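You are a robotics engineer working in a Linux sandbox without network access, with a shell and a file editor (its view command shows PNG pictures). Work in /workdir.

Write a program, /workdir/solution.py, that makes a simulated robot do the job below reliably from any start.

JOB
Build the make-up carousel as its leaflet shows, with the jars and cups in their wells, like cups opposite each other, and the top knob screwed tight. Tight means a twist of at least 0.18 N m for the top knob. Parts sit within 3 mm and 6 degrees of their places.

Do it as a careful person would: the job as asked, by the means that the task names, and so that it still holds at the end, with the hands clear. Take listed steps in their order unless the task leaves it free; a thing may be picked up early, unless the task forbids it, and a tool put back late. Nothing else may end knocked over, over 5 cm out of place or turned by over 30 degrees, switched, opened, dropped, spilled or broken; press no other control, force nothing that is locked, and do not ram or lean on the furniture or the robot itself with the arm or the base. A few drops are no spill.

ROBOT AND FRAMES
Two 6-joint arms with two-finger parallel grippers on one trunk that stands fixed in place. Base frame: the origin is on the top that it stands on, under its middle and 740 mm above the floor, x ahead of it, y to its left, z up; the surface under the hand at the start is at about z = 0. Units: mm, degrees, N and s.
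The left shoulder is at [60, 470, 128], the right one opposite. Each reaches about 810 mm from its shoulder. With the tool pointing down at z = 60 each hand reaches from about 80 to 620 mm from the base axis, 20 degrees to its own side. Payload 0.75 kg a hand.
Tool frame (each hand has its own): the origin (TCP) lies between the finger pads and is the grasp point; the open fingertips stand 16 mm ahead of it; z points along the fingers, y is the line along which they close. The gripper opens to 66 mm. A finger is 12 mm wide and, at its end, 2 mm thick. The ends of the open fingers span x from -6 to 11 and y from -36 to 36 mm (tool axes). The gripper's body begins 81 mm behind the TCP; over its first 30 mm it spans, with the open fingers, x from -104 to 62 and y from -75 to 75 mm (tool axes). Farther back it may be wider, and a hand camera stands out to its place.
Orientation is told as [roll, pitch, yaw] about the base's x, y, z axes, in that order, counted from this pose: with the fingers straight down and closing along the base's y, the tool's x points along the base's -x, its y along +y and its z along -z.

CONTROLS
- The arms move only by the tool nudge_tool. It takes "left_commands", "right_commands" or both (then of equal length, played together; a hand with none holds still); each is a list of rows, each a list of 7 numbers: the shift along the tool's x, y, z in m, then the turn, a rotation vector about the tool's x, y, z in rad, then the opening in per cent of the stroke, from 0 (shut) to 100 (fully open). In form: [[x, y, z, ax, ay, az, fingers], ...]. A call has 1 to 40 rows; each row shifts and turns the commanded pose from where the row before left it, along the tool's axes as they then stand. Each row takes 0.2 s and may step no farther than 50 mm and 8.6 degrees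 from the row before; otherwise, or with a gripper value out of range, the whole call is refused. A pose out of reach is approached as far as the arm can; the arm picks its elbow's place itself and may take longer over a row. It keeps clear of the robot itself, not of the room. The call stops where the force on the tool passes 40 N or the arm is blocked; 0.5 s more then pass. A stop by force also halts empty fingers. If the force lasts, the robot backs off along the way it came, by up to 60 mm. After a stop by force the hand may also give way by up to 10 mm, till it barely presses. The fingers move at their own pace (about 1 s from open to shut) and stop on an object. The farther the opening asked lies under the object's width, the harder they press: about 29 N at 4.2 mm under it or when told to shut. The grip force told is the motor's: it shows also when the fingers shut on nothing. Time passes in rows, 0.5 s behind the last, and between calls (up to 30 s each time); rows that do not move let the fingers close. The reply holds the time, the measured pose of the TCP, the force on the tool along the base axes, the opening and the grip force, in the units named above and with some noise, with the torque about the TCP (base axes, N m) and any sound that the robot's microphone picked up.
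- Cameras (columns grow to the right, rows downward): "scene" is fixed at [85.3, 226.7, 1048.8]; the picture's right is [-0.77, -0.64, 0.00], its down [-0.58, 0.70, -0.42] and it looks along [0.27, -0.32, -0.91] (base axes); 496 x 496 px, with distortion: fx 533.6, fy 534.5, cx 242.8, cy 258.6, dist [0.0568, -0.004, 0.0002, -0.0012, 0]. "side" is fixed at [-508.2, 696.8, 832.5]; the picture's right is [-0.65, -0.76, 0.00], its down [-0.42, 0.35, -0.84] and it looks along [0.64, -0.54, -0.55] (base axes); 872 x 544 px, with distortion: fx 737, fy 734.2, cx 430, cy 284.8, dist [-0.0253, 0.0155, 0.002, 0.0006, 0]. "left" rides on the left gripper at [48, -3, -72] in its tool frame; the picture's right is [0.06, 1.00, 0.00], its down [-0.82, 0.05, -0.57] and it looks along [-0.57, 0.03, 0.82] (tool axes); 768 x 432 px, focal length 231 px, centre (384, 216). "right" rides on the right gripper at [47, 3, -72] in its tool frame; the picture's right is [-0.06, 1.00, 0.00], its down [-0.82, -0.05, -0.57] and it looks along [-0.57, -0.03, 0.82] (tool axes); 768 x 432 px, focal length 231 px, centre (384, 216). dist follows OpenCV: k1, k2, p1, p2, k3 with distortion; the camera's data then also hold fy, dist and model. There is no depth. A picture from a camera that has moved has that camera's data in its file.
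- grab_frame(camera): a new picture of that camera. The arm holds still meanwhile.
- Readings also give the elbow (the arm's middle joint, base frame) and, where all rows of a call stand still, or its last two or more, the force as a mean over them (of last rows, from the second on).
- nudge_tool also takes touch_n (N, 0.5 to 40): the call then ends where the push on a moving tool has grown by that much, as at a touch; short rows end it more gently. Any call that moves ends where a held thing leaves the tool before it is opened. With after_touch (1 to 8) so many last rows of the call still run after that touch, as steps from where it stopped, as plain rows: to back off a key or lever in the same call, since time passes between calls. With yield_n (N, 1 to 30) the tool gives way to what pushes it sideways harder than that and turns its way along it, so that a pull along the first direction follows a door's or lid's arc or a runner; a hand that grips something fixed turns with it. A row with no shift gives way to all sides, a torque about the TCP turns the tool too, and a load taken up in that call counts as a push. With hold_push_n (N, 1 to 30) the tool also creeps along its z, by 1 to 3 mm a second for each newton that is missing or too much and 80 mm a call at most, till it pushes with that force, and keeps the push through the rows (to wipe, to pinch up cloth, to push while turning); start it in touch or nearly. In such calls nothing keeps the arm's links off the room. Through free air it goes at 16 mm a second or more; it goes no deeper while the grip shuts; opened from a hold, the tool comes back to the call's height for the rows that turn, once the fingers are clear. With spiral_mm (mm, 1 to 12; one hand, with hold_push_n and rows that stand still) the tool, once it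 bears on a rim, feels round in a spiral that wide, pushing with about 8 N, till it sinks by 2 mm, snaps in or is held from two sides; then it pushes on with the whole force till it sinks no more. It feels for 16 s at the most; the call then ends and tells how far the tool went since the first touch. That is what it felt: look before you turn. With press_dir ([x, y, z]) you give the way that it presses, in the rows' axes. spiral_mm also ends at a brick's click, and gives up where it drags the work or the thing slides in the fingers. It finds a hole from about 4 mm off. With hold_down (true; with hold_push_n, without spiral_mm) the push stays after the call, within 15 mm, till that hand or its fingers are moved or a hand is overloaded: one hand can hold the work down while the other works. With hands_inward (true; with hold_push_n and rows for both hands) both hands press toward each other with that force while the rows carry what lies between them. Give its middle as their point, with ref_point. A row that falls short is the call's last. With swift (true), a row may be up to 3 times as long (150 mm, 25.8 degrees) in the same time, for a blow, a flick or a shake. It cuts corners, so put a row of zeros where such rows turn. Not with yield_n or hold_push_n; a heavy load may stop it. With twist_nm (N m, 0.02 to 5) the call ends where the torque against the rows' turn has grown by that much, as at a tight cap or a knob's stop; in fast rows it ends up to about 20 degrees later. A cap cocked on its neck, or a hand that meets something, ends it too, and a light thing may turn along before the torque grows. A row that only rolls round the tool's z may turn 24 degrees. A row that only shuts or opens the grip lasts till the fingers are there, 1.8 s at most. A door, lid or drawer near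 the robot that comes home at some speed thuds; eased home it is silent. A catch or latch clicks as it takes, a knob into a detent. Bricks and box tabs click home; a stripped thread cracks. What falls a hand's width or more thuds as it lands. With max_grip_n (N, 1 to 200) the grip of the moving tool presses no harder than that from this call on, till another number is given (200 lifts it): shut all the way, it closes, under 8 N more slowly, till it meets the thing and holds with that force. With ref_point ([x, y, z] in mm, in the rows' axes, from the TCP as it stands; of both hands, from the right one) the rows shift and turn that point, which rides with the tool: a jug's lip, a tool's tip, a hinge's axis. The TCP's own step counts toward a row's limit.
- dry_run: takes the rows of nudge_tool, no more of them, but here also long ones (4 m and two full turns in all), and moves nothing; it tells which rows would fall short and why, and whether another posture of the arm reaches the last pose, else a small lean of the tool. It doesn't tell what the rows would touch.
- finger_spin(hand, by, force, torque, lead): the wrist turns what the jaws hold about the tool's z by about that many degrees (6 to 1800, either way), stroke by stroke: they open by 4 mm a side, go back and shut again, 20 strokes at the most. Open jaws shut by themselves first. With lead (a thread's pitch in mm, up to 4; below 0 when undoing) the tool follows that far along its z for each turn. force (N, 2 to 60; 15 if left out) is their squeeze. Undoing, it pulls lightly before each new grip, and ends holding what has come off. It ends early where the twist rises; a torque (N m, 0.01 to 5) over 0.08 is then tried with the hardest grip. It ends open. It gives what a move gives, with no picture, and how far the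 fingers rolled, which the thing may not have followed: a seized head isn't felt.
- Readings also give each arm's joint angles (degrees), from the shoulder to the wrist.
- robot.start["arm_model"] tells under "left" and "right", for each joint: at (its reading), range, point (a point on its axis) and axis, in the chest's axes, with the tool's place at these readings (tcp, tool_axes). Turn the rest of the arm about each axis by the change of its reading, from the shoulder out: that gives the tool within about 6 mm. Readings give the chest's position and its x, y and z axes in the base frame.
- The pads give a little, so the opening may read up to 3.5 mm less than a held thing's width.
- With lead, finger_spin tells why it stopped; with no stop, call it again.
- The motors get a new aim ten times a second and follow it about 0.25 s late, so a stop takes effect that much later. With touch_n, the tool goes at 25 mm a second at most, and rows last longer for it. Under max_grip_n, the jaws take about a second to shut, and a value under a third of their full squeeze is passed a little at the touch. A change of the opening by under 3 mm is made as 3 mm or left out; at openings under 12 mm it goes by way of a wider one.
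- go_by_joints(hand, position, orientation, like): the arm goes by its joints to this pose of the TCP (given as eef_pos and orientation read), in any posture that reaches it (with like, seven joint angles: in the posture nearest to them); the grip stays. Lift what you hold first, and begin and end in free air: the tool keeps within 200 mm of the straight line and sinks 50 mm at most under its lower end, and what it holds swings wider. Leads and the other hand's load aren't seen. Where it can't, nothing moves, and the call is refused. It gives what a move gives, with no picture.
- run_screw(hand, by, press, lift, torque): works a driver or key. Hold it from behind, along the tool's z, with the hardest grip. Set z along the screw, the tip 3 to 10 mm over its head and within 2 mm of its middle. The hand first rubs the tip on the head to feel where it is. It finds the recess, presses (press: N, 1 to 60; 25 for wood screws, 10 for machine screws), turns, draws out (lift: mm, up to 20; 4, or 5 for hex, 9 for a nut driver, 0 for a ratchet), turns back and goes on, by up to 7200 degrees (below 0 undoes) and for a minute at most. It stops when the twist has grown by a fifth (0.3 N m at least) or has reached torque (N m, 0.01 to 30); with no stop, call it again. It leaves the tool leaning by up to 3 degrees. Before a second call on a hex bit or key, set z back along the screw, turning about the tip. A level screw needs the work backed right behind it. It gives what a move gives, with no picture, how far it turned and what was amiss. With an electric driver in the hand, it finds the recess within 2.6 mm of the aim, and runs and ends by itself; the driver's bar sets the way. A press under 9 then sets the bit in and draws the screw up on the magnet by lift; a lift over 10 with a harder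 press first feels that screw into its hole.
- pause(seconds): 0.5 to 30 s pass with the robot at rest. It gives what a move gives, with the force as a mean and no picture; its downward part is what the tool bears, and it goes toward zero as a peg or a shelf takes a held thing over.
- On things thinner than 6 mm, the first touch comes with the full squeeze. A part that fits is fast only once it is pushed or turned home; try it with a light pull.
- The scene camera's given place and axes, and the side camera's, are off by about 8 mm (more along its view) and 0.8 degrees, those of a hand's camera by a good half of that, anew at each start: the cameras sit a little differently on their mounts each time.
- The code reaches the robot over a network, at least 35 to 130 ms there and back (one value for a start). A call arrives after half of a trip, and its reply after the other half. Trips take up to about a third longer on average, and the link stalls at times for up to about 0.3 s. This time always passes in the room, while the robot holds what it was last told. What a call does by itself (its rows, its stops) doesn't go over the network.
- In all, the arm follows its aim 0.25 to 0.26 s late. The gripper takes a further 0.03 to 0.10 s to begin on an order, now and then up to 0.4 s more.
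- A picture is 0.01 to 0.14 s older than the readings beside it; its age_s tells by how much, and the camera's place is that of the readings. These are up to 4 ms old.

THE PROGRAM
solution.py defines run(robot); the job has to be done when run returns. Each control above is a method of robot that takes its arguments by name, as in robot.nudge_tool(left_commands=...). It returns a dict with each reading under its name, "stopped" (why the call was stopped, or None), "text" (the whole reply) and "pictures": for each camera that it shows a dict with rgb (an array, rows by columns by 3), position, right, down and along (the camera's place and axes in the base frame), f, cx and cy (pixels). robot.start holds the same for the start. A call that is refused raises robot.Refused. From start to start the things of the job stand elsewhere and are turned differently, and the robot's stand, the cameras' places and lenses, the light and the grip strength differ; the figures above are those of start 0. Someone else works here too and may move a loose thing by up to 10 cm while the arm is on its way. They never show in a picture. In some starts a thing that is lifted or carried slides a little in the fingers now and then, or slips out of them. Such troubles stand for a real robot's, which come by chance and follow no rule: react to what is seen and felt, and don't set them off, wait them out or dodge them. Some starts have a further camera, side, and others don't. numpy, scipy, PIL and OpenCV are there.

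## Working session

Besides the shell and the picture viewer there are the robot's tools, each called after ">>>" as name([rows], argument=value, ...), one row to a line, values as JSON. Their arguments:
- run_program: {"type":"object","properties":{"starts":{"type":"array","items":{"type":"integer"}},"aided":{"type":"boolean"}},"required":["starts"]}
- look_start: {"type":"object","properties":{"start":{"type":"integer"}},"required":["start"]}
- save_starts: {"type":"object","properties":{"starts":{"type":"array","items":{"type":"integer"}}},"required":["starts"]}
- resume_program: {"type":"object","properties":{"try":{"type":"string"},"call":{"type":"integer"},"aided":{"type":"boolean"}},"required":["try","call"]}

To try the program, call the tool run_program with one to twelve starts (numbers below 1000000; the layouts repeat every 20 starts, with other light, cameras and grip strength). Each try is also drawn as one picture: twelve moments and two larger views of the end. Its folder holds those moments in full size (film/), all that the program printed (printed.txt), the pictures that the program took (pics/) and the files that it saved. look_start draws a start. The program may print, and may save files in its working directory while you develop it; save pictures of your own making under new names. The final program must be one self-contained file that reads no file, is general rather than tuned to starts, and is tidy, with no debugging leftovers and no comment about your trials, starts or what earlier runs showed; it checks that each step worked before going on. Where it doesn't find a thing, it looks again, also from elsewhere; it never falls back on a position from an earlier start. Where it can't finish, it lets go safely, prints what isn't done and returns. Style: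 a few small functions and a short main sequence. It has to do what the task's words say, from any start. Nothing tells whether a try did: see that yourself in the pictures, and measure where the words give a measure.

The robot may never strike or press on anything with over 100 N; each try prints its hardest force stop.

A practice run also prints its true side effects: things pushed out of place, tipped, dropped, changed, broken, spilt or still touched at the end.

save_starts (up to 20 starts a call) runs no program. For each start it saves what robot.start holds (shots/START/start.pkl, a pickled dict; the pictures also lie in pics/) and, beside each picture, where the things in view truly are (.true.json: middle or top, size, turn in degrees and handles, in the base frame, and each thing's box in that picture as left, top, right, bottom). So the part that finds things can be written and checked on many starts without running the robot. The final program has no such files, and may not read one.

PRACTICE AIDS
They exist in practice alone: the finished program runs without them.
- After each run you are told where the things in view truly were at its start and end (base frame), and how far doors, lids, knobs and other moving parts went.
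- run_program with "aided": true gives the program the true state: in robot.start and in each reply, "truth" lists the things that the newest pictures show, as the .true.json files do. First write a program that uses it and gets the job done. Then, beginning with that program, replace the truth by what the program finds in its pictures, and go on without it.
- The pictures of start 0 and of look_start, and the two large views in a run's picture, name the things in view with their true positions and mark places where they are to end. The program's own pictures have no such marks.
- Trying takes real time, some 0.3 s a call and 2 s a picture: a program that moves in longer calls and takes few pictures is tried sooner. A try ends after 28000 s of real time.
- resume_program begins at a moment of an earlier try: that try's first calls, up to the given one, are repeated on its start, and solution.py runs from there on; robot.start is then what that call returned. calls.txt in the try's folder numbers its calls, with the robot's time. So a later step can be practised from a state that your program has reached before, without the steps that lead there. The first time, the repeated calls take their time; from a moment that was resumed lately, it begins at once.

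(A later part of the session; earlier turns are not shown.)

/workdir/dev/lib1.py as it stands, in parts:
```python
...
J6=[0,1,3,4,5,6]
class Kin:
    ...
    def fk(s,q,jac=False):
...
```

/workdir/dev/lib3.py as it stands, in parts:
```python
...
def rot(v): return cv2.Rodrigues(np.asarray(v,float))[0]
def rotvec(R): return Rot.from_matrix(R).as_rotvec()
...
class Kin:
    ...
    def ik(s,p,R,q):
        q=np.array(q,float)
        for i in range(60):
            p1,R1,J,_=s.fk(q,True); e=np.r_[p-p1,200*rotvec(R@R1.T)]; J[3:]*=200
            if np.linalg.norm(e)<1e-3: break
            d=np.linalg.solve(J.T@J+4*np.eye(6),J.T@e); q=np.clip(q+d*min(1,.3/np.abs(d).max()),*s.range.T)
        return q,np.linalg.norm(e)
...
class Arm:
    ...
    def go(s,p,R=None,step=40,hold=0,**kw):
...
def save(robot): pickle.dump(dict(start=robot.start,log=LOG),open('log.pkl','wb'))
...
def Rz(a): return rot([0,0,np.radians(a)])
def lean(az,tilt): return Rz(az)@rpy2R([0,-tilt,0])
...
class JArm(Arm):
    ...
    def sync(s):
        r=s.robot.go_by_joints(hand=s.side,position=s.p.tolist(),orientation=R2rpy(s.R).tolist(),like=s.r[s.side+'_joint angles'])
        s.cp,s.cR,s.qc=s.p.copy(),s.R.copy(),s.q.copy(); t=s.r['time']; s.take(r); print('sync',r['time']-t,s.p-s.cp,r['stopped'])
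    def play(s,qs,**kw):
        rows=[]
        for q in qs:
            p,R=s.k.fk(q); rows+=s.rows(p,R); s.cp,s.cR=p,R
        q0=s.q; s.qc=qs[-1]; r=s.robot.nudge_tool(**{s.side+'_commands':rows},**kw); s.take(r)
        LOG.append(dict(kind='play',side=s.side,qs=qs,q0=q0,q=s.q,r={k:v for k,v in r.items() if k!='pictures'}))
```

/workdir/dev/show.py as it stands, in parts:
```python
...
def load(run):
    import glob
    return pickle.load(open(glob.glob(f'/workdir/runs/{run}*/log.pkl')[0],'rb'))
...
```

View /tmp/m.png

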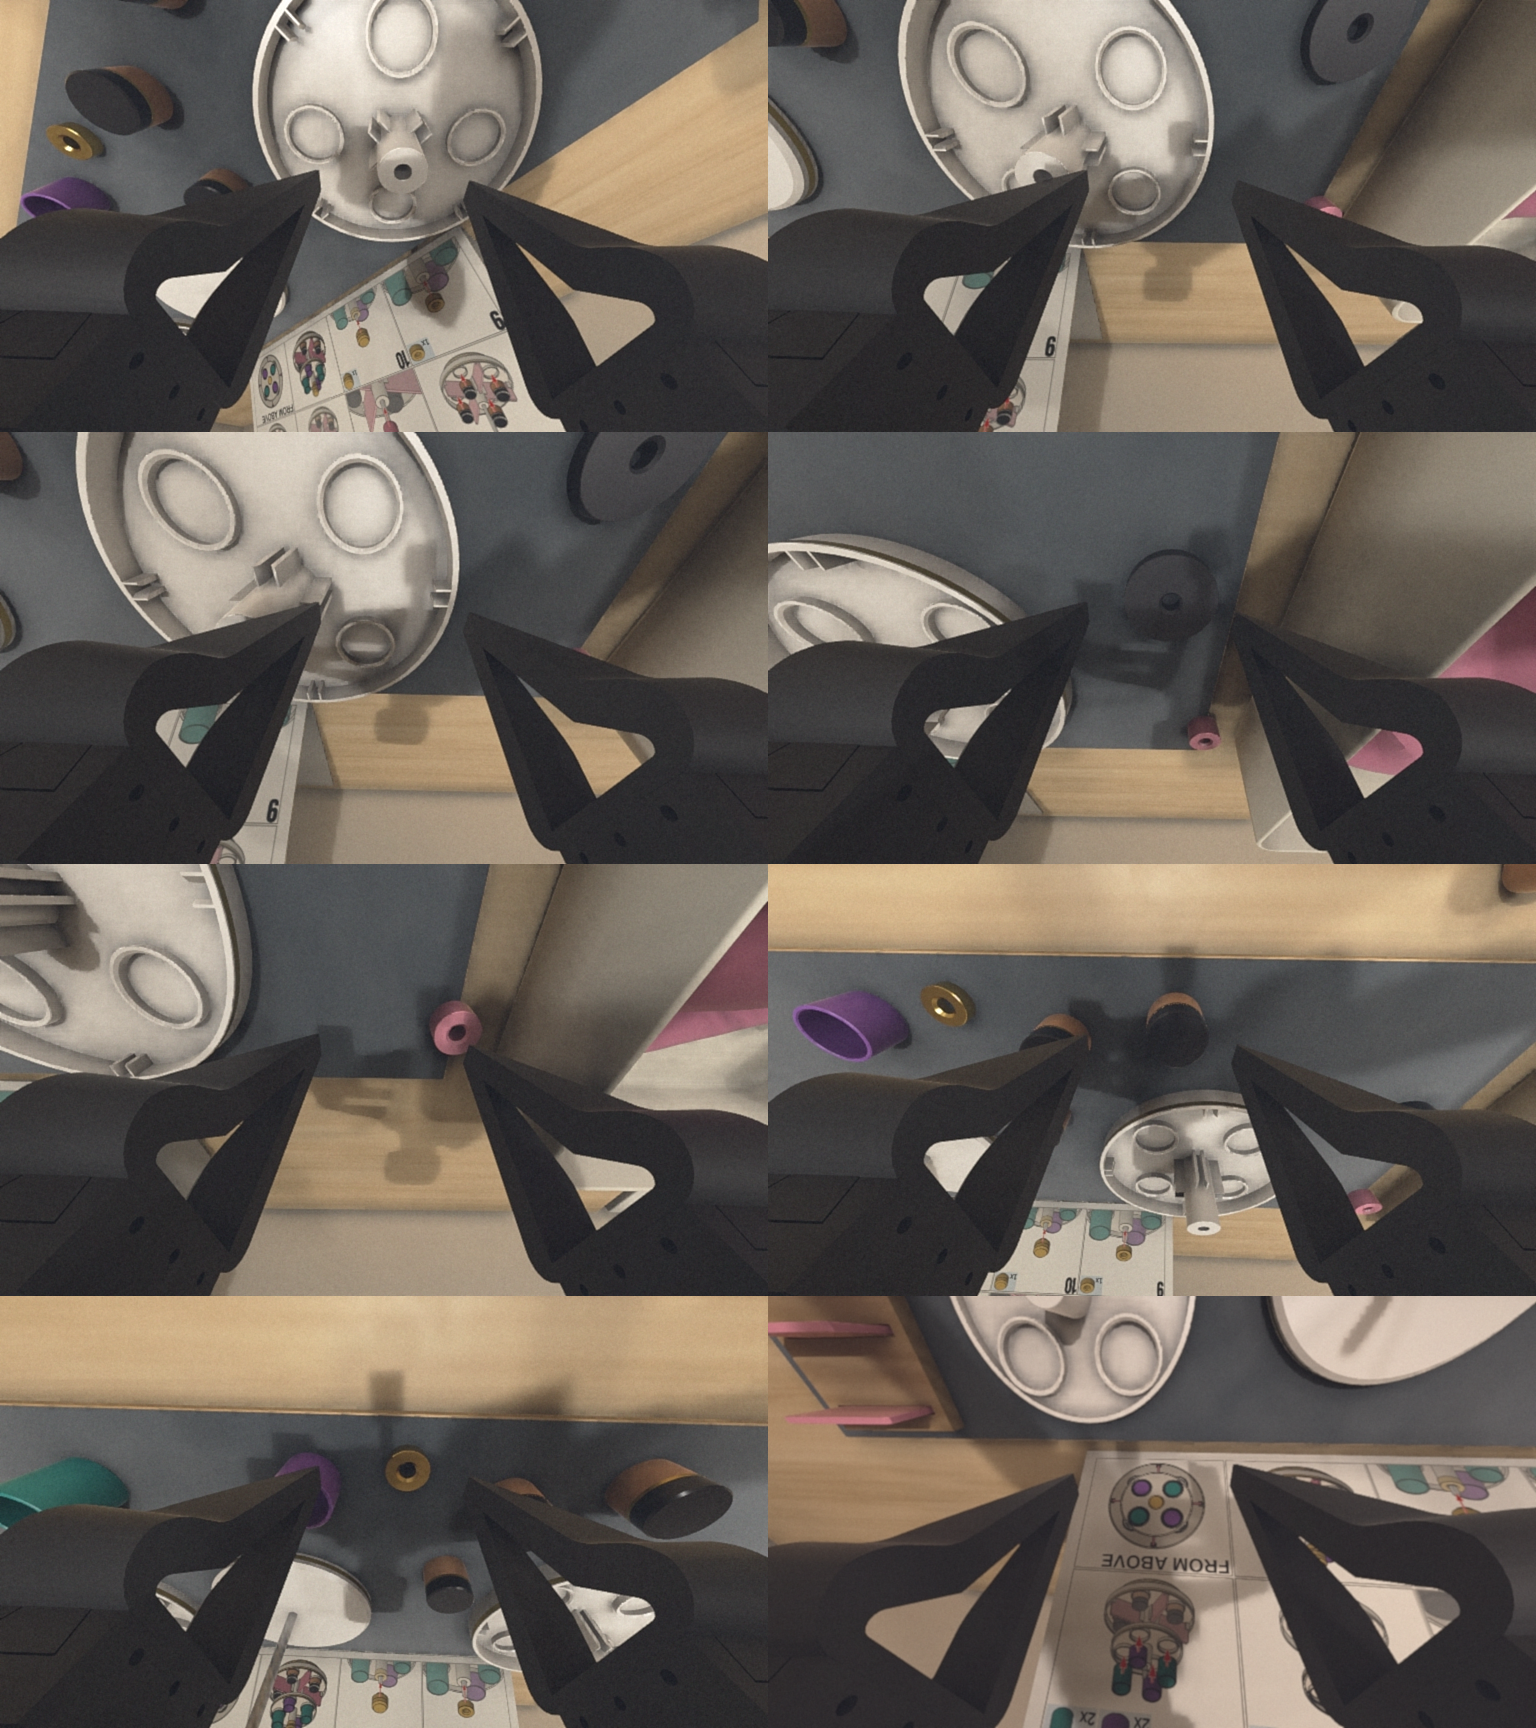

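```bash
cd /workdir/dev; head -20 ../runs/007_start0/calls.txt; python3 -c "
from show import *
np.set_printoptions(suppress=True,precision=2,linewidth=200)
L=[e for e in load('007')['log'] if e['kind']=='play']
for e in L[:50]:
    u=np.degrees(e['qs'][0]-e['q0']); d=np.degrees(e['q']-e['q0']); m=np.degrees(e['qs'][-1]-e['q0'])
    print(' '.join(f'{a:5.2f}>{b:5.2f}' for a,b in zip(u,d)), e['r']['right_eef_pos'], e['r']['right_contact_force'])
"
```

```text
1 1.8 s nudge_tool
2 4.3 s nudge_tool
3 5.1 s go_by_joints
4 6.4 s nudge_tool
5 7.8 s nudge_tool
6 9.1 s nudge_tool
7 10.4 s nudge_tool
8 11.8 s nudge_tool
9 13.1 s nudge_tool
10 14.5 s nudge_tool
11 16.0 s nudge_tool
12 17.4 s nudge_tool
13 18.7 s nudge_tool
14 20.0 s nudge_tool
15 21.4 s nudge_tool
16 22.7 s nudge_tool
17 24.0 s nudge_tool
18 25.4 s nudge_tool
19 26.7 s nudge_tool
20 28.2 s nudge_tool
 0.00>-0.04  1.73> 1.89 -1.00> 0.08 -0.78>-0.59 -0.42>-0.46  0.00> 0.05 [168.3, 0.9, 163.8] [1.0, 1.8, 0.4]
-0.33>-0.17 -1.04> 0.31 -1.06>-0.24  0.76> 0.51  0.57> 0.33  0.29> 0.24 [167.9, 0.9, 162.4] [-0.2, -1.2, -0.1]
 0.19> 0.02  0.00> 0.55  0.00>-0.01 -0.27>-0.09  0.00> 0.06  0.00> 0.01 [168.1, 1.0, 157.8] [0.0, -1.6, 1.3]
 0.17> 0.00  1.99> 2.36  0.80> 0.62 -0.32>-0.18  0.62> 0.43  0.88> 0.69 [168.0, -2.1, 135.0] [0.8, 0.8, -0.2]
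-0.47>-0.31 -1.28> 0.24  0.00> 0.18  0.44> 0.17  1.05> 0.76 -0.60>-0.41 [169.2, -5.8, 132.4] [-0.6, -2.3, -0.9]
-0.31>-0.17  1.42> 1.80  1.32> 1.47 -0.19>-0.05 -0.84>-0.66  0.00> 0.02 [169.9, -9.9, 110.3] [-0.3, -0.3, -1.6]
 0.17> 0.01 -1.53> 0.02  0.00> 0.26  0.95> 0.78 -0.45>-0.39  0.00>-0.06 [167.2, -9.0, 108.7] [1.0, 1.4, -0.5]
 0.43> 0.27  0.94> 1.13  0.92> 0.62 -0.36>-0.11  0.37> 0.25  0.36> 0.25 [164.5, -12.5, 96.8] [-0.4, -2.3, -1.2]
 0.55> 0.48 -1.40> 0.14  0.00> 0.03  0.86> 0.68  0.48> 0.32 -0.25>-0.09 [158.1, -12.4, 95.8] [-1.2, -2.1, 0.3]
 0.51> 0.47  0.89> 1.21  1.10> 1.26  0.00>-0.04  0.47> 0.03  0.28> 0.06 [153.1, -18.0, 80.6] [-1.0, -1.6, -1.1]
-0.39>-0.26 -1.18> 0.00  0.00> 0.50 -0.42>-0.37  0.34>-0.20 -0.74>-0.66 [156.1, -20.3, 78.3] [0.3, -0.7, 1.0]
-0.10> 0.01 -1.68> 0.07  0.00> 0.42  0.54> 0.36  0.74> 0.10  0.52> 0.22 [154.3, -22.3, 76.1] [0.3, 2.3, 1.1]
 0.00>-0.04 -1.77>-0.00  0.00> 0.20 -0.45>-0.21 -0.54>-0.50  0.00>-0.05 [155.5, -21.8, 74.8] [0.4, 1.8, 1.1]
-0.50>-0.39  0.00> 0.29 -1.48>-0.27  0.00> 0.00 -0.40>-0.52  0.61> 0.40 [159.1, -19.8, 73.1] [0.5, 1.9, 1.4]
 0.38> 0.21  0.00> 0.46 -1.35>-0.59  0.59> 0.49  0.77> 0.54 -0.72>-0.74 [155.9, -18.6, 72.4] [-0.1, 1.3, 0.7]
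 0.29> 0.08  0.00> 0.50 -0.79> 0.11  0.00>-0.00  0.00>-0.11 -0.20>-0.02 [155.1, -19.1, 67.8] [-0.2, 3.0, 1.1]
 0.00> 0.01 -0.65> 0.30 -1.07>-0.03  0.00>-0.01  0.98> 0.53 -0.74>-0.36 [154.6, -21.0, 66.0] [-1.2, -2.7, -0.5]
 0.00> 0.00  1.15> 1.37 -1.29>-0.41 -0.26>-0.10  0.00> 0.14 -0.22> 0.00 [154.9, -21.2, 56.8] [0.1, -1.8, -0.7]
 0.18> 0.03 -1.86>-0.00  0.00> 0.29 -0.83>-0.62  0.00> 0.02 -0.48>-0.38 [156.5, -23.0, 55.7] [-0.3, -2.7, -0.6]
 0.09>-0.00 -0.81> 0.31  1.17> 1.29 -0.76>-0.71 -0.85>-0.81  0.47> 0.26 [158.1, -27.4, 47.3] [-1.3, -3.0, 0.6]
-0.25>-0.16 -1.22> 0.07 -0.98>-0.26  0.00>-0.02 -0.63>-0.60  0.46> 0.23 [160.1, -24.6, 47.1] [-0.1, 0.5, 1.7]
-0.33>-0.20 -1.78> 0.02  0.00> 0.12  0.39> 0.20 -0.47>-0.34  0.00> 0.00 [161.1, -24.3, 46.1] [0.7, 2.6, 0.9]
 0.14> 0.02 -0.95> 0.14 -0.52> 0.32  0.32> 0.07  0.80> 0.14  0.56> 0.49 [160.2, -26.4, 43.9] [0.6, 0.5, 1.4]
 0.25> 0.12 -1.17> 0.07  0.00> 0.25  0.43> 0.21  0.49> 0.08  0.76> 0.59 [158.2, -27.6, 42.5] [1.0, -0.9, 1.9]
 0.00> 0.01 -1.44>-0.04 -1.55>-0.40  0.00>-0.04  0.00>-0.26 -0.42>-0.37 [158.9, -24.8, 44.1] [0.8, -0.1, 1.1]
-0.16>-0.03  1.06> 1.50 -1.16>-0.50  0.55> 0.43 -0.47>-0.31  0.00> 0.07 [157.9, -23.4, 33.7] [0.9, 3.9, -0.5]
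-0.20>-0.07  0.00> 0.56  0.00>-0.00  0.00>-0.01  0.00> 0.14 -0.47>-0.07 [158.2, -24.9, 29.4] [-0.8, -2.6, 1.7]
 0.00>-0.01 -1.13> 0.19 -0.65>-0.09  0.50> 0.29 -0.53>-0.30  0.00>-0.01 [157.5, -23.6, 27.9] [0.6, 1.1, 1.1]
-0.16>-0.01 -1.88>-0.05 -0.75>-0.43  0.00>-0.00  0.65> 0.68  0.00>-0.00 [157.6, -23.6, 30.7] [0.3, 1.4, 0.0]
-0.09> 0.03  0.00> 0.68  1.08> 0.76 -0.39>-0.28  0.42> 0.16 -0.43>-0.26 [157.1, -29.2, 22.7] [-2.0, -5.1, 0.7]
-0.32>-0.19 -0.83> 0.48  0.00> 0.01  0.71> 0.52  0.46> 0.21 -0.62>-0.44 [156.4, -30.7, 19.2] [-1.0, -1.0, 1.3]
 0.54> 0.03  0.00> 0.15  0.83> 0.25  0.32>-0.01  0.30> 0.10 -0.27> 0.21 [155.8, -32.5, 17.3] [0.4, -2.2, 5.9]
 0.10>-0.02 -1.52>-0.01 -0.69>-0.01  0.00> 0.04  0.00>-0.08 -0.51>-0.39 [155.9, -32.2, 17.3] [0.2, 2.4, 4.9]
-0.36>-0.25  1.09>-0.26  1.19> 0.47  0.32> 0.49 -0.97>-0.59 -0.15>-0.51 [156.1, -32.2, 16.9] [-0.4, 0.0, 11.2]
-0.23> 0.11 -1.34>-0.02 -0.85>-0.01 -0.65>-0.26  0.39> 0.02  0.33> 0.10 [156.1, -32.2, 17.1] [0.2, 1.3, 5.0]
 0.00> 0.02 -1.89> 0.01 -0.99>-0.08  0.34> 0.24  0.00>-0.12 -0.20>-0.16 [155.3, -31.2, 17.2] [-0.2, 0.5, 1.5]
 0.43> 0.32 -0.90>-0.01 -1.02>-0.03 -0.81>-0.63  0.00>-0.06  0.22>-0.09 [155.1, -30.8, 17.3] [0.6, -0.4, 5.8]
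 0.00>-0.04 -0.68> 0.21 -1.12>-0.52 -0.30>-0.12  0.00> 0.01 -0.27>-0.32 [156.3, -28.8, 17.5] [0.4, 1.4, 7.0]
 0.00>-0.03 -0.97> 0.06 -1.11>-0.21 -0.40>-0.22  0.35>-0.06  0.78> 0.44 [157.5, -27.9, 17.7] [-0.4, 1.2, 5.4]
 0.00>-0.25  1.44> 0.28  0.00>-0.36  0.72> 0.52  0.00> 0.30 -0.14>-0.68 [157.7, -27.6, 17.2] [0.3, -0.1, 12.1]
 0.00> 0.06 -0.64> 0.03 -1.20>-0.16 -0.78>-0.51  0.49>-0.18  0.00>-0.05 [159.3, -26.6, 17.3] [0.8, 2.6, 3.5]
-0.45>-0.02  1.74> 0.09  0.80>-0.08 -0.37> 0.06 -0.59>-0.08 -0.37>-1.14 [159.4, -26.1, 16.8] [-0.3, -0.1, 14.0]
 0.13> 0.06 -1.19>-0.05 -1.03> 0.10 -0.45>-0.19  0.88> 0.14  0.23> 0.06 [159.4, -27.0, 17.0] [0.4, 1.8, 4.1]
-0.46>-0.00  0.00> 0.11 -0.77>-0.16  0.00>-0.00  0.56> 0.35  0.36> 0.29 [159.3, -27.5, 17.2] [-0.6, 0.5, 6.8]
 0.24> 0.12 -1.21>-0.02 -0.93>-0.08  0.00> 0.00  0.00>-0.21  0.50> 0.48 [158.6, -26.2, 17.4] [-0.2, -0.9, 5.0]
 0.24>-0.02 -0.94>-0.26  0.99> 0.41  0.21> 0.08  0.00>-0.36  0.36> 0.44 [158.4, -26.6, 17.5] [0.3, 3.2, 7.9]
 0.22> 0.05 -1.42>-0.03  0.00> 0.13  0.61> 0.56  0.51> 0.20  0.75> 0.43 [155.8, -27.3, 17.5] [0.3, -1.3, 4.7]
 0.14> 0.03 -1.00>-0.00 -0.79> 0.01  0.27> 0.08  0.37>-0.01  0.69> 0.21 [155.3, -27.2, 17.5] [0.0, 1.4, 8.2]
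-0.08>-0.02 -1.66>-0.11 -0.80> 0.15  0.00> 0.02  0.00>-0.24  0.15>-0.21 [155.4, -27.0, 17.5] [1.1, 5.5, 3.9]
-0.42>-0.22  1.17> 0.18 -0.66>-0.22  0.27> 0.43  0.00> 0.17  0.29>-0.67 [155.7, -26.8, 17.1] [0.8, 2.4, 13.0]
```

```bash
cd /workdir; cat dev/lib3.py > solution.py; cat >> solution.py <<'EOF'
def run(robot):
  try:
    L,R=JArm(robot,'left'),JArm(robot,'right'); rng=np.random.default_rng(0)
    L.go([300,280,260],lean(-30,0)); R.go([300,-280,260],lean(30,0))
    for A,sg in ((R,-1),(L,1)):
        for c,tilt,yaw in (([165,sg*20,215],0,0),([165,sg*20,130],15,0),([200,sg*200,130],0,60),([280,sg*300,150],0,-60),([450,sg*400,230],0,0),([420,sg*100,260],20,0),([300,sg*350,260],-20,30)):
            az=A.az(c); Rt=lean(az,tilt)@rot([0,0,np.radians(yaw)])
            A.go([c[0],c[1],max(c[2],A.cp[2])],Rt); A.go(c,Rt); q0=A.k.ik(np.array(c,float),Rt,A.q)[0]
            s=rng.choice([-1,1],6)
            for i in range(9):
                fl=np.where(rng.random(6)<.8,-1,1) if i else np.ones(6)
                s=s*fl
                q=q0+s*np.radians([.8,2.,1.5,1,1,1])*rng.uniform(1,1.3,6)
                A.play([(q+A.qc)/2,q,q,q,q])
                if i==8:
                    A.play([q]*15)
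        A.go([300,sg*280,260],lean(-30*sg,0))
  finally: save(robot)
EOF
```

```text
(no output)
```

>>> run_program(starts=[0,1,2])

```text
start 0: the program ran to its end; ended at 292 s after 172 calls; force stops 0; side effects: none; picture: runs/008_start0/film.png
truly, at the start (base frame, mm): carousel foot middle [415.0, -115.0, 91.0], turned -16.0 degrees; bearing ring middle [364.0, 297.0, 13.0], turned -159.0 degrees; spacer sleeve middle [482.0, 331.0, 16.0], turned 93.0 degrees; collar middle [272.0, -23.0, 13.0], turned -90.0 degrees; large tier middle [425.0, 140.0, 39.0], turned -90.0 degrees; small tier middle [440.0, -285.0, 29.0], turned -90.0 degrees; divider middle [365.0, -435.0, 31.0], turned -90.0 degrees; powder jar middle [294.0, 40.0, 23.0], turned 21.0 degrees; tall cup middle [290.0, -215.0, 27.0], turned -90.0 degrees; divider middle [410.0, -435.0, 31.0], turned -90.0 degrees; powder jar middle [280.0, 110.0, 23.0], turned -90.0 degrees; low cup middle [283.0, -78.0, 21.0], turned -113.0 degrees; divider middle [455.0, -435.0, 31.0], turned -90.0 degrees; powder jar middle [361.0, 13.0, 23.0], turned -52.0 degrees; tall cup middle [233.0, -485.0, 24.0], turned -35.0 degrees; divider middle [500.0, -435.0, 31.0], turned -90.0 degrees
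truly, at the end (base frame, mm): carousel foot middle [415.0, -115.0, 91.0], turned -16.0 degrees; bearing ring middle [364.0, 297.0, 13.0], turned -159.0 degrees; spacer sleeve middle [482.0, 331.0, 16.0], turned 93.0 degrees; collar middle [272.0, -23.0, 13.0], turned -90.0 degrees; large tier middle [425.0, 140.0, 39.0], turned -90.0 degrees; small tier middle [440.0, -285.0, 29.0], turned -90.0 degrees; divider middle [365.0, -435.0, 31.0], turned -90.0 degrees; powder jar middle [294.0, 40.0, 23.0], turned 21.0 degrees; tall cup middle [290.0, -215.0, 27.0], turned -90.0 degrees; divider middle [410.0, -435.0, 31.0], turned -90.0 degrees; powder jar middle [280.0, 110.0, 23.0], turned -90.0 degrees; low cup middle [283.0, -78.0, 21.0], turned -113.0 degrees; divider middle [455.0, -435.0, 31.0], turned -90.0 degrees; powder jar middle [361.0, 13.0, 23.0], turned -52.0 degrees; tall cup middle [233.0, -485.0, 24.0], turned -35.0 degrees; divider middle [500.0, -435.0, 31.0], turned -90.0 degrees

start 1: the program ran to its end; ended at 296 s after 172 calls; force stops 0; side effects: none; picture: runs/008_start1/film.png
truly, at the start (base frame, mm): carousel foot middle [390.0, -85.0, 91.0], turned -90.0 degrees; bearing ring middle [170.0, 125.0, 5.0], turned -19.0 degrees; spacer sleeve middle [411.0, 324.0, 16.0], turned 30.0 degrees; collar middle [441.0, 259.0, 13.0], turned 137.0 degrees; large tier middle [425.0, 140.0, 39.0], turned -90.0 degrees; small tier middle [428.0, -301.0, 29.0], turned -4.0 degrees; divider middle [365.0, -435.0, 31.0], turned -90.0 degrees; powder jar middle [289.0, 44.0, 23.0], turned 44.0 degrees; tall cup middle [271.0, -126.0, 27.0], turned 163.0 degrees; divider middle [410.0, -435.0, 31.0], turned -90.0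 degrees; powder jar middle [280.0, 110.0, 23.0], turned -90.0 degrees; low cup middle [344.0, -193.0, 21.0], turned 121.0 degrees; divider middle [455.0, -435.0, 31.0], turned -90.0 degrees; powder jar middle [280.0, 175.0, 23.0], turned -90.0 degrees; tall cup middle [251.0, -492.0, 27.0], turned 39.0 degrees; divider middle [500.0, -435.0, 31.0], turned -90.0 degrees
truly, at the end (base frame, mm): carousel foot middle [390.0, -85.0, 91.0], turned -90.0 degrees; bearing ring middle [170.0, 125.0, 5.0], turned -19.0 degrees; spacer sleeve middle [411.0, 324.0, 16.0], turned 30.0 degrees; collar middle [441.0, 259.0, 13.0], turned 137.0 degrees; large tier middle [425.0, 140.0, 39.0], turned -90.0 degrees; small tier middle [428.0, -301.0, 29.0], turned -4.0 degrees; divider middle [365.0, -435.0, 31.0], turned -90.0 degrees; powder jar middle [289.0, 44.0, 23.0], turned 44.0 degrees; tall cup middle [271.0, -126.0, 27.0], turned 163.0 degrees; divider middle [410.0, -435.0, 31.0], turned -90.0 degrees; powder jar middle [280.0, 110.0, 23.0], turned -90.0 degrees; low cup middle [344.0, -193.0, 21.0], turned 121.0 degrees; divider middle [455.0, -435.0, 31.0], turned -90.0 degrees; powder jar middle [280.0, 175.0, 23.0], turned -90.0 degrees; tall cup middle [251.0, -492.0, 27.0], turned 39.0 degrees; divider middle [500.0, -435.0, 31.0], turned -90.0 degrees

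start 2: the program ran to its end; ended at 308 s after 172 calls; force stops 0; side effects: none; picture: runs/008_start2/film.png
truly, at the start (base frame, mm): carousel foot middle [412.0, 37.0, 91.0], turned -179.0 degrees; bearing ring middle [179.0, 251.0, 5.0], turned -167.0 degrees; spacer sleeve middle [440.0, 419.0, 16.0], turned -111.0 degrees; collar middle [272.0, 105.0, 13.0], turned 170.0 degrees; large tier middle [425.0, 240.0, 39.0], turned -90.0 degrees; small tier middle [440.0, -185.0, 29.0], turned -90.0 degrees; divider middle [365.0, -335.0, 31.0], turned -90.0 degrees; powder jar middle [302.0, -64.0, 23.0], turned -102.0 degrees; tall cup middle [372.0, -79.0, 27.0], turned 154.0 degrees; divider middle [410.0, -335.0, 31.0], turned -90.0 degrees; powder jar middle [279.0, 185.0, 23.0], turned -139.0 degrees; low cup middle [333.0, -184.0, 21.0], turned -106.0 degrees; divider middle [455.0, -335.0, 31.0], turned -90.0 degrees; powder jar middle [280.0, 275.0, 23.0], turned -90.0 degrees; tall cup middle [256.0, -313.0, 27.0], turned -180.0 degrees; divider middle [500.0, -335.0, 31.0], turned -90.0 degrees
truly, at the end (base frame, mm): carousel foot middle [412.0, 37.0, 91.0], turned -179.0 degrees; bearing ring middle [179.0, 251.0, 5.0], turned -167.0 degrees; spacer sleeve middle [440.0, 419.0, 16.0], turned -111.0 degrees; collar middle [272.0, 105.0, 13.0], turned 170.0 degrees; large tier middle [425.0, 240.0, 39.0], turned -90.0 degrees; small tier middle [440.0, -185.0, 29.0], turned -90.0 degrees; divider middle [365.0, -335.0, 31.0], turned -90.0 degrees; powder jar middle [302.0, -64.0, 23.0], turned -102.0 degrees; tall cup middle [372.0, -79.0, 27.0], turned 154.0 degrees; divider middle [410.0, -335.0, 31.0], turned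 -90.0 degrees; powder jar middle [279.0, 185.0, 23.0], turned -139.0 degrees; low cup middle [333.0, -184.0, 21.0], turned -106.0 degrees; divider middle [455.0, -335.0, 31.0], turned -90.0 degrees; powder jar middle [280.0, 275.0, 23.0], turned -90.0 degrees; tall cup middle [256.0, -313.0, 27.0], turned -180.0 degrees; divider middle [500.0, -335.0, 31.0], turned -90.0 degrees
```

```bash
cd /workdir; ls runs; tail -1 runs/008*/calls.txt
```

```text
002_start0
003_start0
004_start0
005_start0
006_start0
007_start0
008_start0
008_start1
008_start2tail: option used in invalid context -- 1
```

```bash
cd /workdir/dev; cat > fr.py <<'EOF'
from show import *
from lib1 import *
def feats(k,q):
    p,R,J,P=k.fk(q,True); A=J[3:].T
    # gravity moment about each joint of unit masses at: upper arm mid, forearm mid, hand
    pts=[(P[1]+P[2])/2,(P[2]+P[4])/2,P[4]+(p-P[4])*.45]
    first=[1,2,4]
    F=np.zeros((6,4))
    for j in range(6):
        for m,(c,f) in enumerate(zip(pts,[1,2,5])):
            if j<=f: F[j,m]=np.cross(c-P[j],[0,0,-1])@A[j]/1000
        F[j,3]=np.cross(R[:,0],[0,0,-1])@A[j]*.1
    return F
for s in range(3):
  D=load(f'008_start{s}')
  for side in ('left','right'):
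    k=Kin(D['start'],side); L=[e for e in D['log'] if e['kind']=='play' and e['side']==side]
    cr=np.array([np.degrees(e['q']-e['q0']) for e in L if len(e['qs'])==15])
    L=[e for e in L if len(e['qs'])==5]
    lag=np.array([np.degrees(e['qs'][-1]-e['q']) for e in L]); mv=np.array([np.degrees(e['q']-e['q0']) for e in L]); F=np.array([feats(k,e['q']) for e in L])
    print(s,side,'creep',np.abs(cr).max(0))
    for j in range(6):
        ok=np.abs(mv[:,j])>.5; sg=np.sign(mv[ok,j]); f=F[ok,j]
        g=f@[1.3,1.,1.2,0] if j in(1,2) else f[:,2]
        X=np.c_[np.ones(ok.sum()),sg,g,sg*np.abs(g),f[:,3]]
        c=np.linalg.lstsq(X,lag[ok,j],rcond=None)[0]; r=lag[ok,j]-X@c
        print('  j',j,ok.sum(),c,'g',g.min().round(2),g.max().round(2),'rms',r.std().round(3), 'lag+',lag[ok,j][sg>0].mean().round(2),'lag-',lag[ok,j][sg<0].mean().round(2))
EOF
python3 fr.py
```

```text
0 left creep [0.08 0.12 0.24 0.1  0.12 0.15]
  j 0 52 [0.17 0.08 0.   0.   0.  ] g 0.0 0.0 rms 0.38 lag+ 0.25 lag- 0.09
  j 1 52 [ 0.92  0.06 -0.04  0.74  9.17] g 0.43 1.0 rms 0.154 lag+ 0.75 lag- -0.48
  j 2 52 [ 0.71  0.18 -2.73  0.51 -2.1 ] g 0.46 0.54 rms 0.241 lag+ -0.05 lag- -0.94
  j 3 45 [  -0.04    1.11  449.94 -211.21   -0.06] g -0.0 0.0 rms 0.101 lag+ -0.05 lag- -0.33
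  j 4 52 [ 0.4   0.1  -2.42  3.47  2.26] g -0.04 0.04 rms 0.195 lag+ 0.36 lag- 0.06
  j 5 53 [    0.13     0.19 -3111.47 -2462.84   -22.08] g -0.0 0.0 rms 0.371 lag+ 0.36 lag- 0.0
0 right creep [0.05 0.11 0.19 0.1  0.1  0.06]
  j 0 51 [0.02 0.07 0.   0.   0.  ] g 0.0 0.0 rms 0.142 lag+ 0.09 lag- -0.05
  j 1 48 [ 0.61  0.1  -1.53  0.76 -2.4 ] g 0.44 1.01 rms 0.118 lag+ 0.29 lag- -0.95
  j 2 57 [-1.32  0.3   2.51  0.18  0.43] g 0.46 0.54 rms 0.187 lag+ 0.28 lag- -0.47
  j 3 53 [   0.05    1.17  345.24 -345.24   -0.32] g -0.0 0.0 rms 0.126 lag+ 0.35 lag- 0.05
  j 4 47 [ 0.1   0.2  -3.97 -0.54  0.76] g -0.04 0.03 rms 0.161 lag+ 0.23 lag- -0.17
  j 5 53 [     0.1       0.16 -13191.88    -49.09    -12.15] g -0.0 0.0 rms 0.262 lag+ 0.22 lag- -0.1
1 left creep [0.06 0.13 0.16 0.1  0.08 0.13]
  j 0 52 [0.2 0.1 0.  0.  0. ] g 0.0 0.0 rms 0.372 lag+ 0.3 lag- 0.1
  j 1 52 [ 0.95  0.19 -0.36  0.57  5.72] g 0.43 1.0 rms 0.146 lag+ 0.82 lag- -0.39
  j 2 52 [-0.8   1.03  0.76 -1.41  1.26] g 0.46 0.54 rms 0.231 lag+ -0.2 lag- -0.83
  j 3 45 [ -0.01   1.09 600.4  -44.72   0.11] g -0.0 0.0 rms 0.097 lag+ -0.0 lag- -0.33
  j 4 52 [ 0.43  0.16 -4.34 -1.27  1.78] g -0.04 0.04 rms 0.17 lag+ 0.41 lag- 0.11
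  j 5 55 [     0.21      0.24 -70526.66 -15522.97    -52.65] g -0.0 0.0 rms 0.352 lag+ 0.46 lag- 0.02
1 right creep [0.06 0.1  0.22 0.07 0.11 0.06]
  j 0 51 [-0.01  0.06  0.    0.    0.  ] g 0.0 0.0 rms 0.146 lag+ 0.05 lag- -0.07
  j 1 47 [ 0.66  0.17 -1.32  0.64 -0.58] g 0.44 1.0 rms 0.111 lag+ 0.33 lag- -0.88
  j 2 56 [-0.99  0.57  1.56 -0.34 -1.54] g 0.46 0.54 rms 0.172 lag+ 0.3 lag- -0.47
  j 3 53 [   0.03    1.16  340.82 -340.82   -0.44] g -0.0 0.0 rms 0.125 lag+ 0.33 lag- 0.03
  j 4 47 [ 0.45  0.16 -4.47  3.39  4.34] g -0.04 0.03 rms 0.134 lag+ 0.31 lag- -0.13
  j 5 54 [   0.02    0.07 9406.95 6232.71    9.89] g -0.0 0.0 rms 0.225 lag+ 0.14 lag- -0.11
2 left creep [0.05 0.12 0.18 0.05 0.13 0.16]
  j 0 49 [0.09 0.09 0.   0.   0.  ] g 0.0 0.0 rms 0.206 lag+ 0.18 lag- 0.01
  j 1 52 [ 0.74  0.37 -1.5   0.37 -0.22] g 0.44 1.01 rms 0.144 lag+ 0.24 lag- -1.0
  j 2 53 [-5.04  0.76 10.31 -0.62  1.71] g 0.46 0.54 rms 0.232 lag+ 0.41 lag- -0.4
  j 3 45 [  -0.      1.09  321.71 -321.71   -0.11] g -0.0 0.0 rms 0.1 lag+ 0.24 lag- -0.02
  j 4 51 [ 0.45  0.18 -9.65 -2.89  5.84] g -0.04 0.03 rms 0.197 lag+ 0.08 lag- -0.22
  j 5 53 [     0.08      0.18 -19023.04 -14011.8      -8.94] g -0.0 0.0 rms 0.192 lag+ 0.25 lag- -0.06
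2 right creep [0.06 0.09 0.13 0.1  0.09 0.1 ]
  j 0 51 [0.12 0.09 0.   0.   0.  ] g 0.0 0.0 rms 0.24 lag+ 0.21 lag- 0.03
  j 1 47 [ 0.83  0.1  -0.84  0.63  3.76] g 0.44 1.0 rms 0.199 lag+ 0.44 lag- -0.63
  j 2 57 [-0.95  0.57  0.73 -0.35 -4.25] g 0.46 0.54 rms 0.307 lag+ 0.17 lag- -0.63
  j 3 53 [   0.04    1.14  335.49 -335.49   -0.28] g -0.0 0.0 rms 0.121 lag+ 0.13 lag- -0.14
  j 4 46 [ 0.56  0.2  -3.9  -1.7   4.14] g -0.04 0.03 rms 0.256 lag+ 0.39 lag- 0.03
  j 5 55 [     0.07      0.18 -14219.83 -10813.67      8.18] g -0.0 0.0 rms 0.313 lag+ 0.26 lag- -0.05
```

```bash
cd /workdir/dev; cat > fr2.py <<'EOF'
from show import *
from lib1 import *
from scipy.optimize import least_squares
exec(open('fr.py').read().split('for s in range')[0].split('import *\n',2)[2])
for s in range(3):
  D=load(f'008_start{s}')
  for side in ('left','right'):
    k=Kin(D['start'],side); L=[e for e in D['log'] if e['kind']=='play' and e['side']==side and len(e['qs'])==5]
    p0=np.array(D['start'][side+'_eef_pos'])
    lag0=np.array([np.degrees(e['qs'][-1]-e['q']) for e in L]); mv=np.array([np.degrees(e['q']-e['q0']) for e in L]); F=np.array([feats(k,e['q']) for e in L])
    FK=[k.fk(e['qs'][-1],True) for e in L]
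    def model(x,pr=False):
        lag=lag0+np.array([np.degrees(np.linalg.solve(J,np.r_[x[:3]+np.cross(np.radians(x[3:]),p-p0),np.radians(x[3:])])) for p,R,J,_ in FK]); out=[]
        for j in range(6):
            ok=np.abs(mv[:,j])>.5; sg=np.sign(mv[ok,j]); f=F[ok,j]
            g=f@[1.3,1.,1.2,0] if j in(1,2) else f[:,2]
            X={0:np.c_[sg],1:np.c_[sg,g,sg*np.abs(g),sg*0+1],2:np.c_[sg,g],3:np.c_[sg,g],4:np.c_[sg,g,sg*np.abs(g),f[:,3]],5:np.c_[sg]}[j]
            c=np.linalg.lstsq(X,lag[ok,j],rcond=None)[0]; r=lag[ok,j]-X@c; out.append(r)
            if pr: print('  j',j,c,'rms',r.std().round(3), 'lag+',lag[ok,j][sg>0].mean().round(2),'lag-',lag[ok,j][sg<0].mean().round(2))
        return np.concatenate(out)
    x=least_squares(model,np.zeros(6)).x; print(s,side,x,p0,D['start'][side+'_orientation']); model(x,True)
EOF
python3 fr2.py
```

```text
0 left [-1.06  1.95  8.3  -0.98 -0.57  0.06] [347.2  62.4 222.5] [0.8, 0.5, -0.3]
  j 0 [0.1] rms 0.123 lag+ 0.1 lag- -0.1
  j 1 [ 0.09 -1.08  0.73 -0.13] rms 0.131 lag+ -0.31 lag- -1.56
  j 2 [ 0.43 -0.25] rms 0.225 lag+ 0.3 lag- -0.56
  j 3 [  0.28 111.89] rms 0.12 lag+ 0.13 lag- -0.1
  j 4 [ 0.1  -3.37  3.55  1.31] rms 0.193 lag+ 0.04 lag- -0.26
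  j 5 [0.16] rms 0.194 lag+ 0.19 lag- -0.13
0 right [-0.52 -0.65  4.61  0.52 -0.62  0.02] [ 329.8 -255.4  280. ] [-0.4, 0.7, 0.3]
  j 0 [0.07] rms 0.096 lag+ 0.07 lag- -0.07
  j 1 [ 0.09 -1.18  0.77  0.05] rms 0.114 lag+ -0.19 lag- -1.45
  j 2 [ 0.38 -0.71] rms 0.187 lag+ 0.03 lag- -0.74
  j 3 [  0.38 152.93] rms 0.098 lag+ 0.21 lag- -0.1
  j 4 [ 0.2  -2.81 -0.54 -0.71] rms 0.154 lag+ 0.25 lag- -0.15
  j 5 [0.16] rms 0.176 lag+ 0.22 lag- -0.1
1 left [-0.58  1.5   9.73 -1.12 -0.7   0.03] [347.1  63.9 221.8] [0.8, 0.5, -0.3]
  j 0 [0.11] rms 0.089 lag+ 0.11 lag- -0.11
  j 1 [ 0.21 -1.09  0.56 -0.04] rms 0.127 lag+ -0.23 lag- -1.46
  j 2 [ 0.3  -0.68] rms 0.221 lag+ -0.04 lag- -0.64
  j 3 [ 0.16 21.57] rms 0.13 lag+ 0.18 lag- -0.09
  j 4 [ 0.16 -4.13 -0.92  0.43] rms 0.171 lag+ 0.1 lag- -0.2
  j 5 [0.2] rms 0.178 lag+ 0.25 lag- -0.15
1 right [ 0.23  0.38  4.65  0.58 -0.65  0.04] [ 353.9 -220.4  223.4] [-0.5, 0.6, 0.3]
  j 0 [0.07] rms 0.099 lag+ 0.07 lag- -0.07
  j 1 [ 0.18 -1.22  0.63  0.19] rms 0.106 lag+ -0.09 lag- -1.33
  j 2 [ 0.39 -0.62] rms 0.158 lag+ 0.08 lag- -0.7
  j 3 [  0.36 133.82] rms 0.102 lag+ 0.21 lag- -0.11
  j 4 [ 0.16 -3.22  3.44  0.53] rms 0.13 lag+ 0.17 lag- -0.26
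  j 5 [0.12] rms 0.167 lag+ 0.15 lag- -0.1
2 left [ 1.57 -0.44  6.92 -0.76 -0.87 -0.03] [350.4 226.5 224.2] [0.5, 0.7, -0.1]
  j 0 [0.1] rms 0.12 lag+ 0.1 lag- -0.1
  j 1 [ 0.35 -1.34  0.39  0.2 ] rms 0.138 lag+ -0.19 lag- -1.44
  j 2 [ 0.4  -1.28] rms 0.213 lag+ -0.24 lag- -1.05
  j 3 [  0.05 -39.46] rms 0.127 lag+ 0.1 lag- -0.11
  j 4 [ 0.18 -6.63 -1.62  0.14] rms 0.189 lag+ 0.13 lag- -0.19
  j 5 [0.16] rms 0.139 lag+ 0.15 lag- -0.17
2 right [ 0.01 -0.18  6.6   0.9  -0.68 -0.03] [ 333.  -116.9  223.3] [-0.8, 0.5, 0.2]
  j 0 [0.09] rms 0.132 lag+ 0.09 lag- -0.09
  j 1 [ 0.15 -1.29  0.59  0.17] rms 0.175 lag+ -0.23 lag- -1.33
  j 2 [ 0.39 -0.49] rms 0.292 lag+ 0.14 lag- -0.64
  j 3 [  0.3  102.66] rms 0.117 lag+ 0.18 lag- -0.11
  j 4 [ 0.2  -2.62 -1.56  1.37] rms 0.246 lag+ 0.06 lag- -0.3
  j 5 [0.15] rms 0.197 lag+ 0.2 lag- -0.1
```

```bash
cd /workdir/dev; cat > fr3.py <<'EOF'
from show import *
from lib1 import *
D=load(f'008_start1'); side='right'
k=Kin(D['start'],side); L=[e for e in D['log'] if e['kind']=='play' and e['side']==side]
for e in L[:30]:
    lag=np.degrees(e['qs'][-1]-e['q']); mv=np.degrees(e['q']-e['q0']); qr=np.array(e['r'][side+'_joint angles'])[J6]
    print(' '.join(f'{a:5.1f}:{b:5.2f}' for a,b in zip(mv,lag)),'|',(qr-np.degrees(e['q'])).round(2))
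EOF
python3 fr3.py
```

```text
  0.7:-0.10   0.7: 0.09   2.2: 0.56  -1.1: 0.55  -1.4:-0.35  -0.9:-0.49 | [-0.05  0.01  0.06  0.03  0.01 -0.08]
  0.1:-0.13   0.2:-0.08  -2.7:-0.39  -0.0: 0.66   1.9: 0.13   1.9:-0.23 | [-0.03  0.01 -0.04 -0.05  0.04  0.01]
 -1.7:-0.29  -3.7:-1.28   3.0: 0.10   2.1: 0.82  -2.1:-0.05   0.1:-0.31 | [-0.01 -0.07  0.02  0.01  0.01  0.  ]
  1.6:-0.00   3.4: 0.11  -3.0:-0.32  -1.8: 0.23  -0.0:-0.03   0.0:-0.23 | [-0.05 -0.03  0.04  0.01  0.01  0.  ]
  0.1:-0.14  -3.4:-1.34   2.5: 0.31   1.6: 0.88  -0.1: 0.08  -2.3:-0.21 | [-0.05  0.09 -0.11  0.08  0.07  0.07]
 -1.8:-0.14   3.1: 0.22  -2.6:-0.45  -1.6: 0.31   2.1: 0.27   2.0:-0.00 | [ 0.04 -0.06  0.06 -0.03  0.03 -0.06]
  1.7:-0.04  -2.8:-1.52  -0.4:-0.17   1.9: 0.75   0.3:-0.20  -2.2:-0.10 | [ 0.   -0.05  0.08 -0.03 -0.09 -0.02]
 -1.8:-0.13   2.7: 0.22   3.3: 0.27  -2.2: 0.38  -2.5:-0.11   2.2:-0.05 | [ 0.04 -0.05  0.15 -0.04 -0.08  0.  ]
 -0.0:-0.09   0.3: 0.10   0.1:-0.08   2.0: 0.89   0.0:-0.10  -0.1: 0.09 | [ 0.05  0.02 -0.07 -0.05  0.02  0.06]
  0.0:-0.11   0.1: 0.04  -0.1:-0.00   0.0: 0.89   0.0:-0.12   0.0: 0.07 | [ 0.03 -0.04  0.    0.05  0.    0.04]
 -0.8:-0.07   2.2: 0.42   2.3: 0.11  -0.6: 0.38  -1.8:-0.05   0.7:-0.07 | [-0.02  0.03 -0.   -0.01  0.01  0.08]
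  1.5: 0.12  -3.1:-1.19   0.1: 0.18   1.9: 0.67   0.2:-0.10  -1.8:-0.35 | [-0.02  0.02  0.   -0.   -0.07 -0.03]
  0.2: 0.04   3.0: 0.37  -2.7:-0.72  -2.1: 0.47   1.8: 0.38   1.8: 0.07 | [-0.01 -0.02 -0.03  0.09 -0.02 -0.07]
  0.0:-0.08  -3.3:-1.25   2.1: 0.37   2.0: 0.89   0.4:-0.13  -1.7:-0.62 | [-0.03 -0.05  0.01  0.04 -0.01 -0.02]
 -1.7:-0.25   3.2: 0.19  -2.6:-0.41  -2.0: 0.64  -2.0:-0.33   1.9:-0.13 | [ 0.02  0.07 -0.06 -0.04  0.03 -0.01]
  1.7: 0.04   0.3: 0.17   2.5: 0.59   2.1: 0.86   1.9: 0.01   0.2:-0.43 | [-0.03  0.01 -0.    0.06 -0.04 -0.03]
  0.0: 0.02   0.0:-0.02  -2.3:-0.30   0.1: 0.65   0.3:-0.18  -2.1:-0.43 | [ 0.06 -0.02  0.02 -0.05 -0.05  0.06]
 -1.7:-0.17   0.0:-0.15   2.6: 0.60  -2.3: 0.58  -1.8:-0.58   1.9:-0.09 | [ 0.   -0.05  0.02 -0.05 -0.03 -0.07]
  0.0:-0.21  -3.3:-1.22  -2.7:-0.55   2.0: 0.77   1.5: 0.12  -2.2:-0.36 | [-0.02 -0.   -0.06  0.05  0.01  0.01]
 -0.1:-0.15  -0.1:-1.14  -0.2:-0.38   0.0: 0.75   0.0: 0.07  -0.1:-0.30 | [ 0.03 -0.03  0.01  0.03 -0.03  0.07]
 -1.0: 0.06  -0.8:-0.69   1.6: 0.33  -1.0: 0.10   0.7: 0.38  -1.2: 0.10 | [ 0.06 -0.04  0.01 -0.09  0.06  0.15]
  2.2:-0.23  -0.5:-0.44  -2.5:-0.42   2.0: 0.61  -1.8:-0.02   0.6:-0.44 | [-0.06 -0.04  0.01 -0.04 -0.11 -0.05]
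 -2.0:-0.14   3.5: 0.63   2.9: 0.21  -1.7: 0.06   2.0: 0.35   2.0: 0.04 | [-0.02  0.04  0.02 -0.03 -0.02  0.07]
  1.9:-0.00   0.4: 0.22  -2.9:-0.46   1.9: 0.54   0.2: 0.13  -2.1:-0.27 | [ 0.02 -0.01  0.04  0.    0.01  0.05]
 -1.8:-0.12   0.0: 0.43   2.6: 0.21  -2.1: 0.20  -2.4: 0.13   2.1:-0.07 | [-0.01  0.06 -0.03 -0.03 -0.03  0.14]
  1.8:-0.08  -4.2:-0.37  -2.8:-0.55   2.1: 0.44  -0.0: 0.14  -2.3:-0.20 | [-0.03  0.02 -0.05  0.04  0.09 -0.03]
 -0.1:-0.01   3.8: 0.46   2.9: 0.36  -0.0: 0.38   1.9: 0.40  -0.1: 0.06 | [-0.05 -0.01 -0.02 -0.03 -0.01  0.05]
 -1.7:-0.31  -3.5:-0.67  -2.8:-0.54  -2.5: 0.49  -1.8:-0.02   2.5:-0.36 | [ 0.04  0.04 -0.01 -0.09  0.08  0.01]
  1.8:-0.20   3.5: 0.30  -0.1:-0.21   2.1: 0.86  -0.0: 0.05   0.1:-0.27 | [-0.05 -0.    0.03  0.09 -0.   -0.07]
 -0.0:-0.18  -0.0: 0.30  -0.0:-0.20   0.1: 0.81  -0.1: 0.12  -0.0:-0.22 | [-0.03  0.   -0.06  0.04  0.06 -0.03]
```

```bash
cd /workdir/dev; cat > fr3.py <<'EOF'
from show import *
from lib1 import *
for s in (0,1):
 D=load(f'008_start{s}'); side='right'
 k=Kin(D['start'],side); L=[e for e in D['log'] if e['kind']=='play' and e['side']==side and len(e['qs'])==5]
 lag=np.array([np.degrees(e['qs'][-1]-e['q']) for e in L]); mv=np.array([np.degrees(e['q']-e['q0']) for e in L])
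 sg=np.sign(mv)*(np.abs(mv)>.5)
 for i in range(len(L)):
    if i%9: sg[i]=np.where(sg[i]==0,sg[i-1],sg[i])
 res=np.zeros_like(lag)
 for g in range(7):
    for j in range(6):
        sl=slice(9*g,9*g+9); X=np.c_[np.ones(9),sg[sl,j]]; c=np.linalg.lstsq(X,lag[sl,j],rcond=None)[0]; res[sl,j]=lag[sl,j]-X@c
 C=np.array([k.fk(e['q'],True)[2]@np.radians(r) for e,r in zip(L,res)]); C[:,3:]=np.degrees(C[:,3:])
 print('joint rms',res.std(0),'cart rms',C.std(0)); print(np.corrcoef(res.T))
EOF
python3 fr3.py
```

```text
joint rms [0.08 0.13 0.18 0.1  0.15 0.14] cart rms [0.59 0.56 1.01 0.17 0.11 0.12]
[[ 1.   -0.23 -0.29 -0.33  0.28  0.4 ]
 [-0.23  1.   -0.38 -0.17  0.31  0.16]
 [-0.29 -0.38  1.    0.12 -0.6  -0.27]
 [-0.33 -0.17  0.12  1.   -0.13 -0.35]
 [ 0.28  0.31 -0.6  -0.13  1.    0.3 ]
 [ 0.4   0.16 -0.27 -0.35  0.3   1.  ]]
joint rms [0.09 0.13 0.15 0.12 0.14 0.14] cart rms [0.56 0.42 0.81 0.16 0.13 0.13]
[[ 1.   -0.02  0.04 -0.6  -0.    0.46]
 [-0.02  1.   -0.51 -0.28  0.44  0.13]
 [ 0.04 -0.51  1.    0.18 -0.57 -0.08]
 [-0.6  -0.28  0.18  1.   -0.02 -0.46]
 [-0.    0.44 -0.57 -0.02  1.    0.07]
 [ 0.46  0.13 -0.08 -0.46  0.07  1.  ]]
```

```bash
cd /workdir; cat dev/lib3.py > solution.py; cat >> solution.py <<'EOF'
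def run(robot):
  try:
    L,A=JArm(robot,'left'),JArm(robot,'right'); rng=np.random.default_rng(0)
    L.go([300,280,260],lean(-30,0))
    c=np.array([165,0,200.]); az=A.az(c); Rt=lean(az,0); B=Rz(az)
    A.go(c,Rt); A.sync(); q0=A.k.ik(c,Rt,A.q)[0]
    def show(t): return np.r_[(A.p-c)@B,np.degrees(rotvec(A.R@Rt.T))@B].round(2)
    up=A.k.ik(c+[0,0,25],Rt,q0)[0]+np.radians([1,0,0,1,1,1])
    for i in range(8):
        A.play([up,up,(up+q0)/2,q0,q0,q0]); print('rep',show(0))
    for j,st,n in ((0,-.04,12),(0,.04,16),(4,-.08,12),(4,.08,16),(2,-.1,14),(2,.1,14)):
        o=[]; 
        for i in range(n):
            q=A.qc.copy(); q[j]+=np.radians(st); A.play([q,q]); o.append(show(0)[:3])
        print(j,st); print(np.array(o).T)
  finally: save(robot)
EOF
```

```text
(no output)
```

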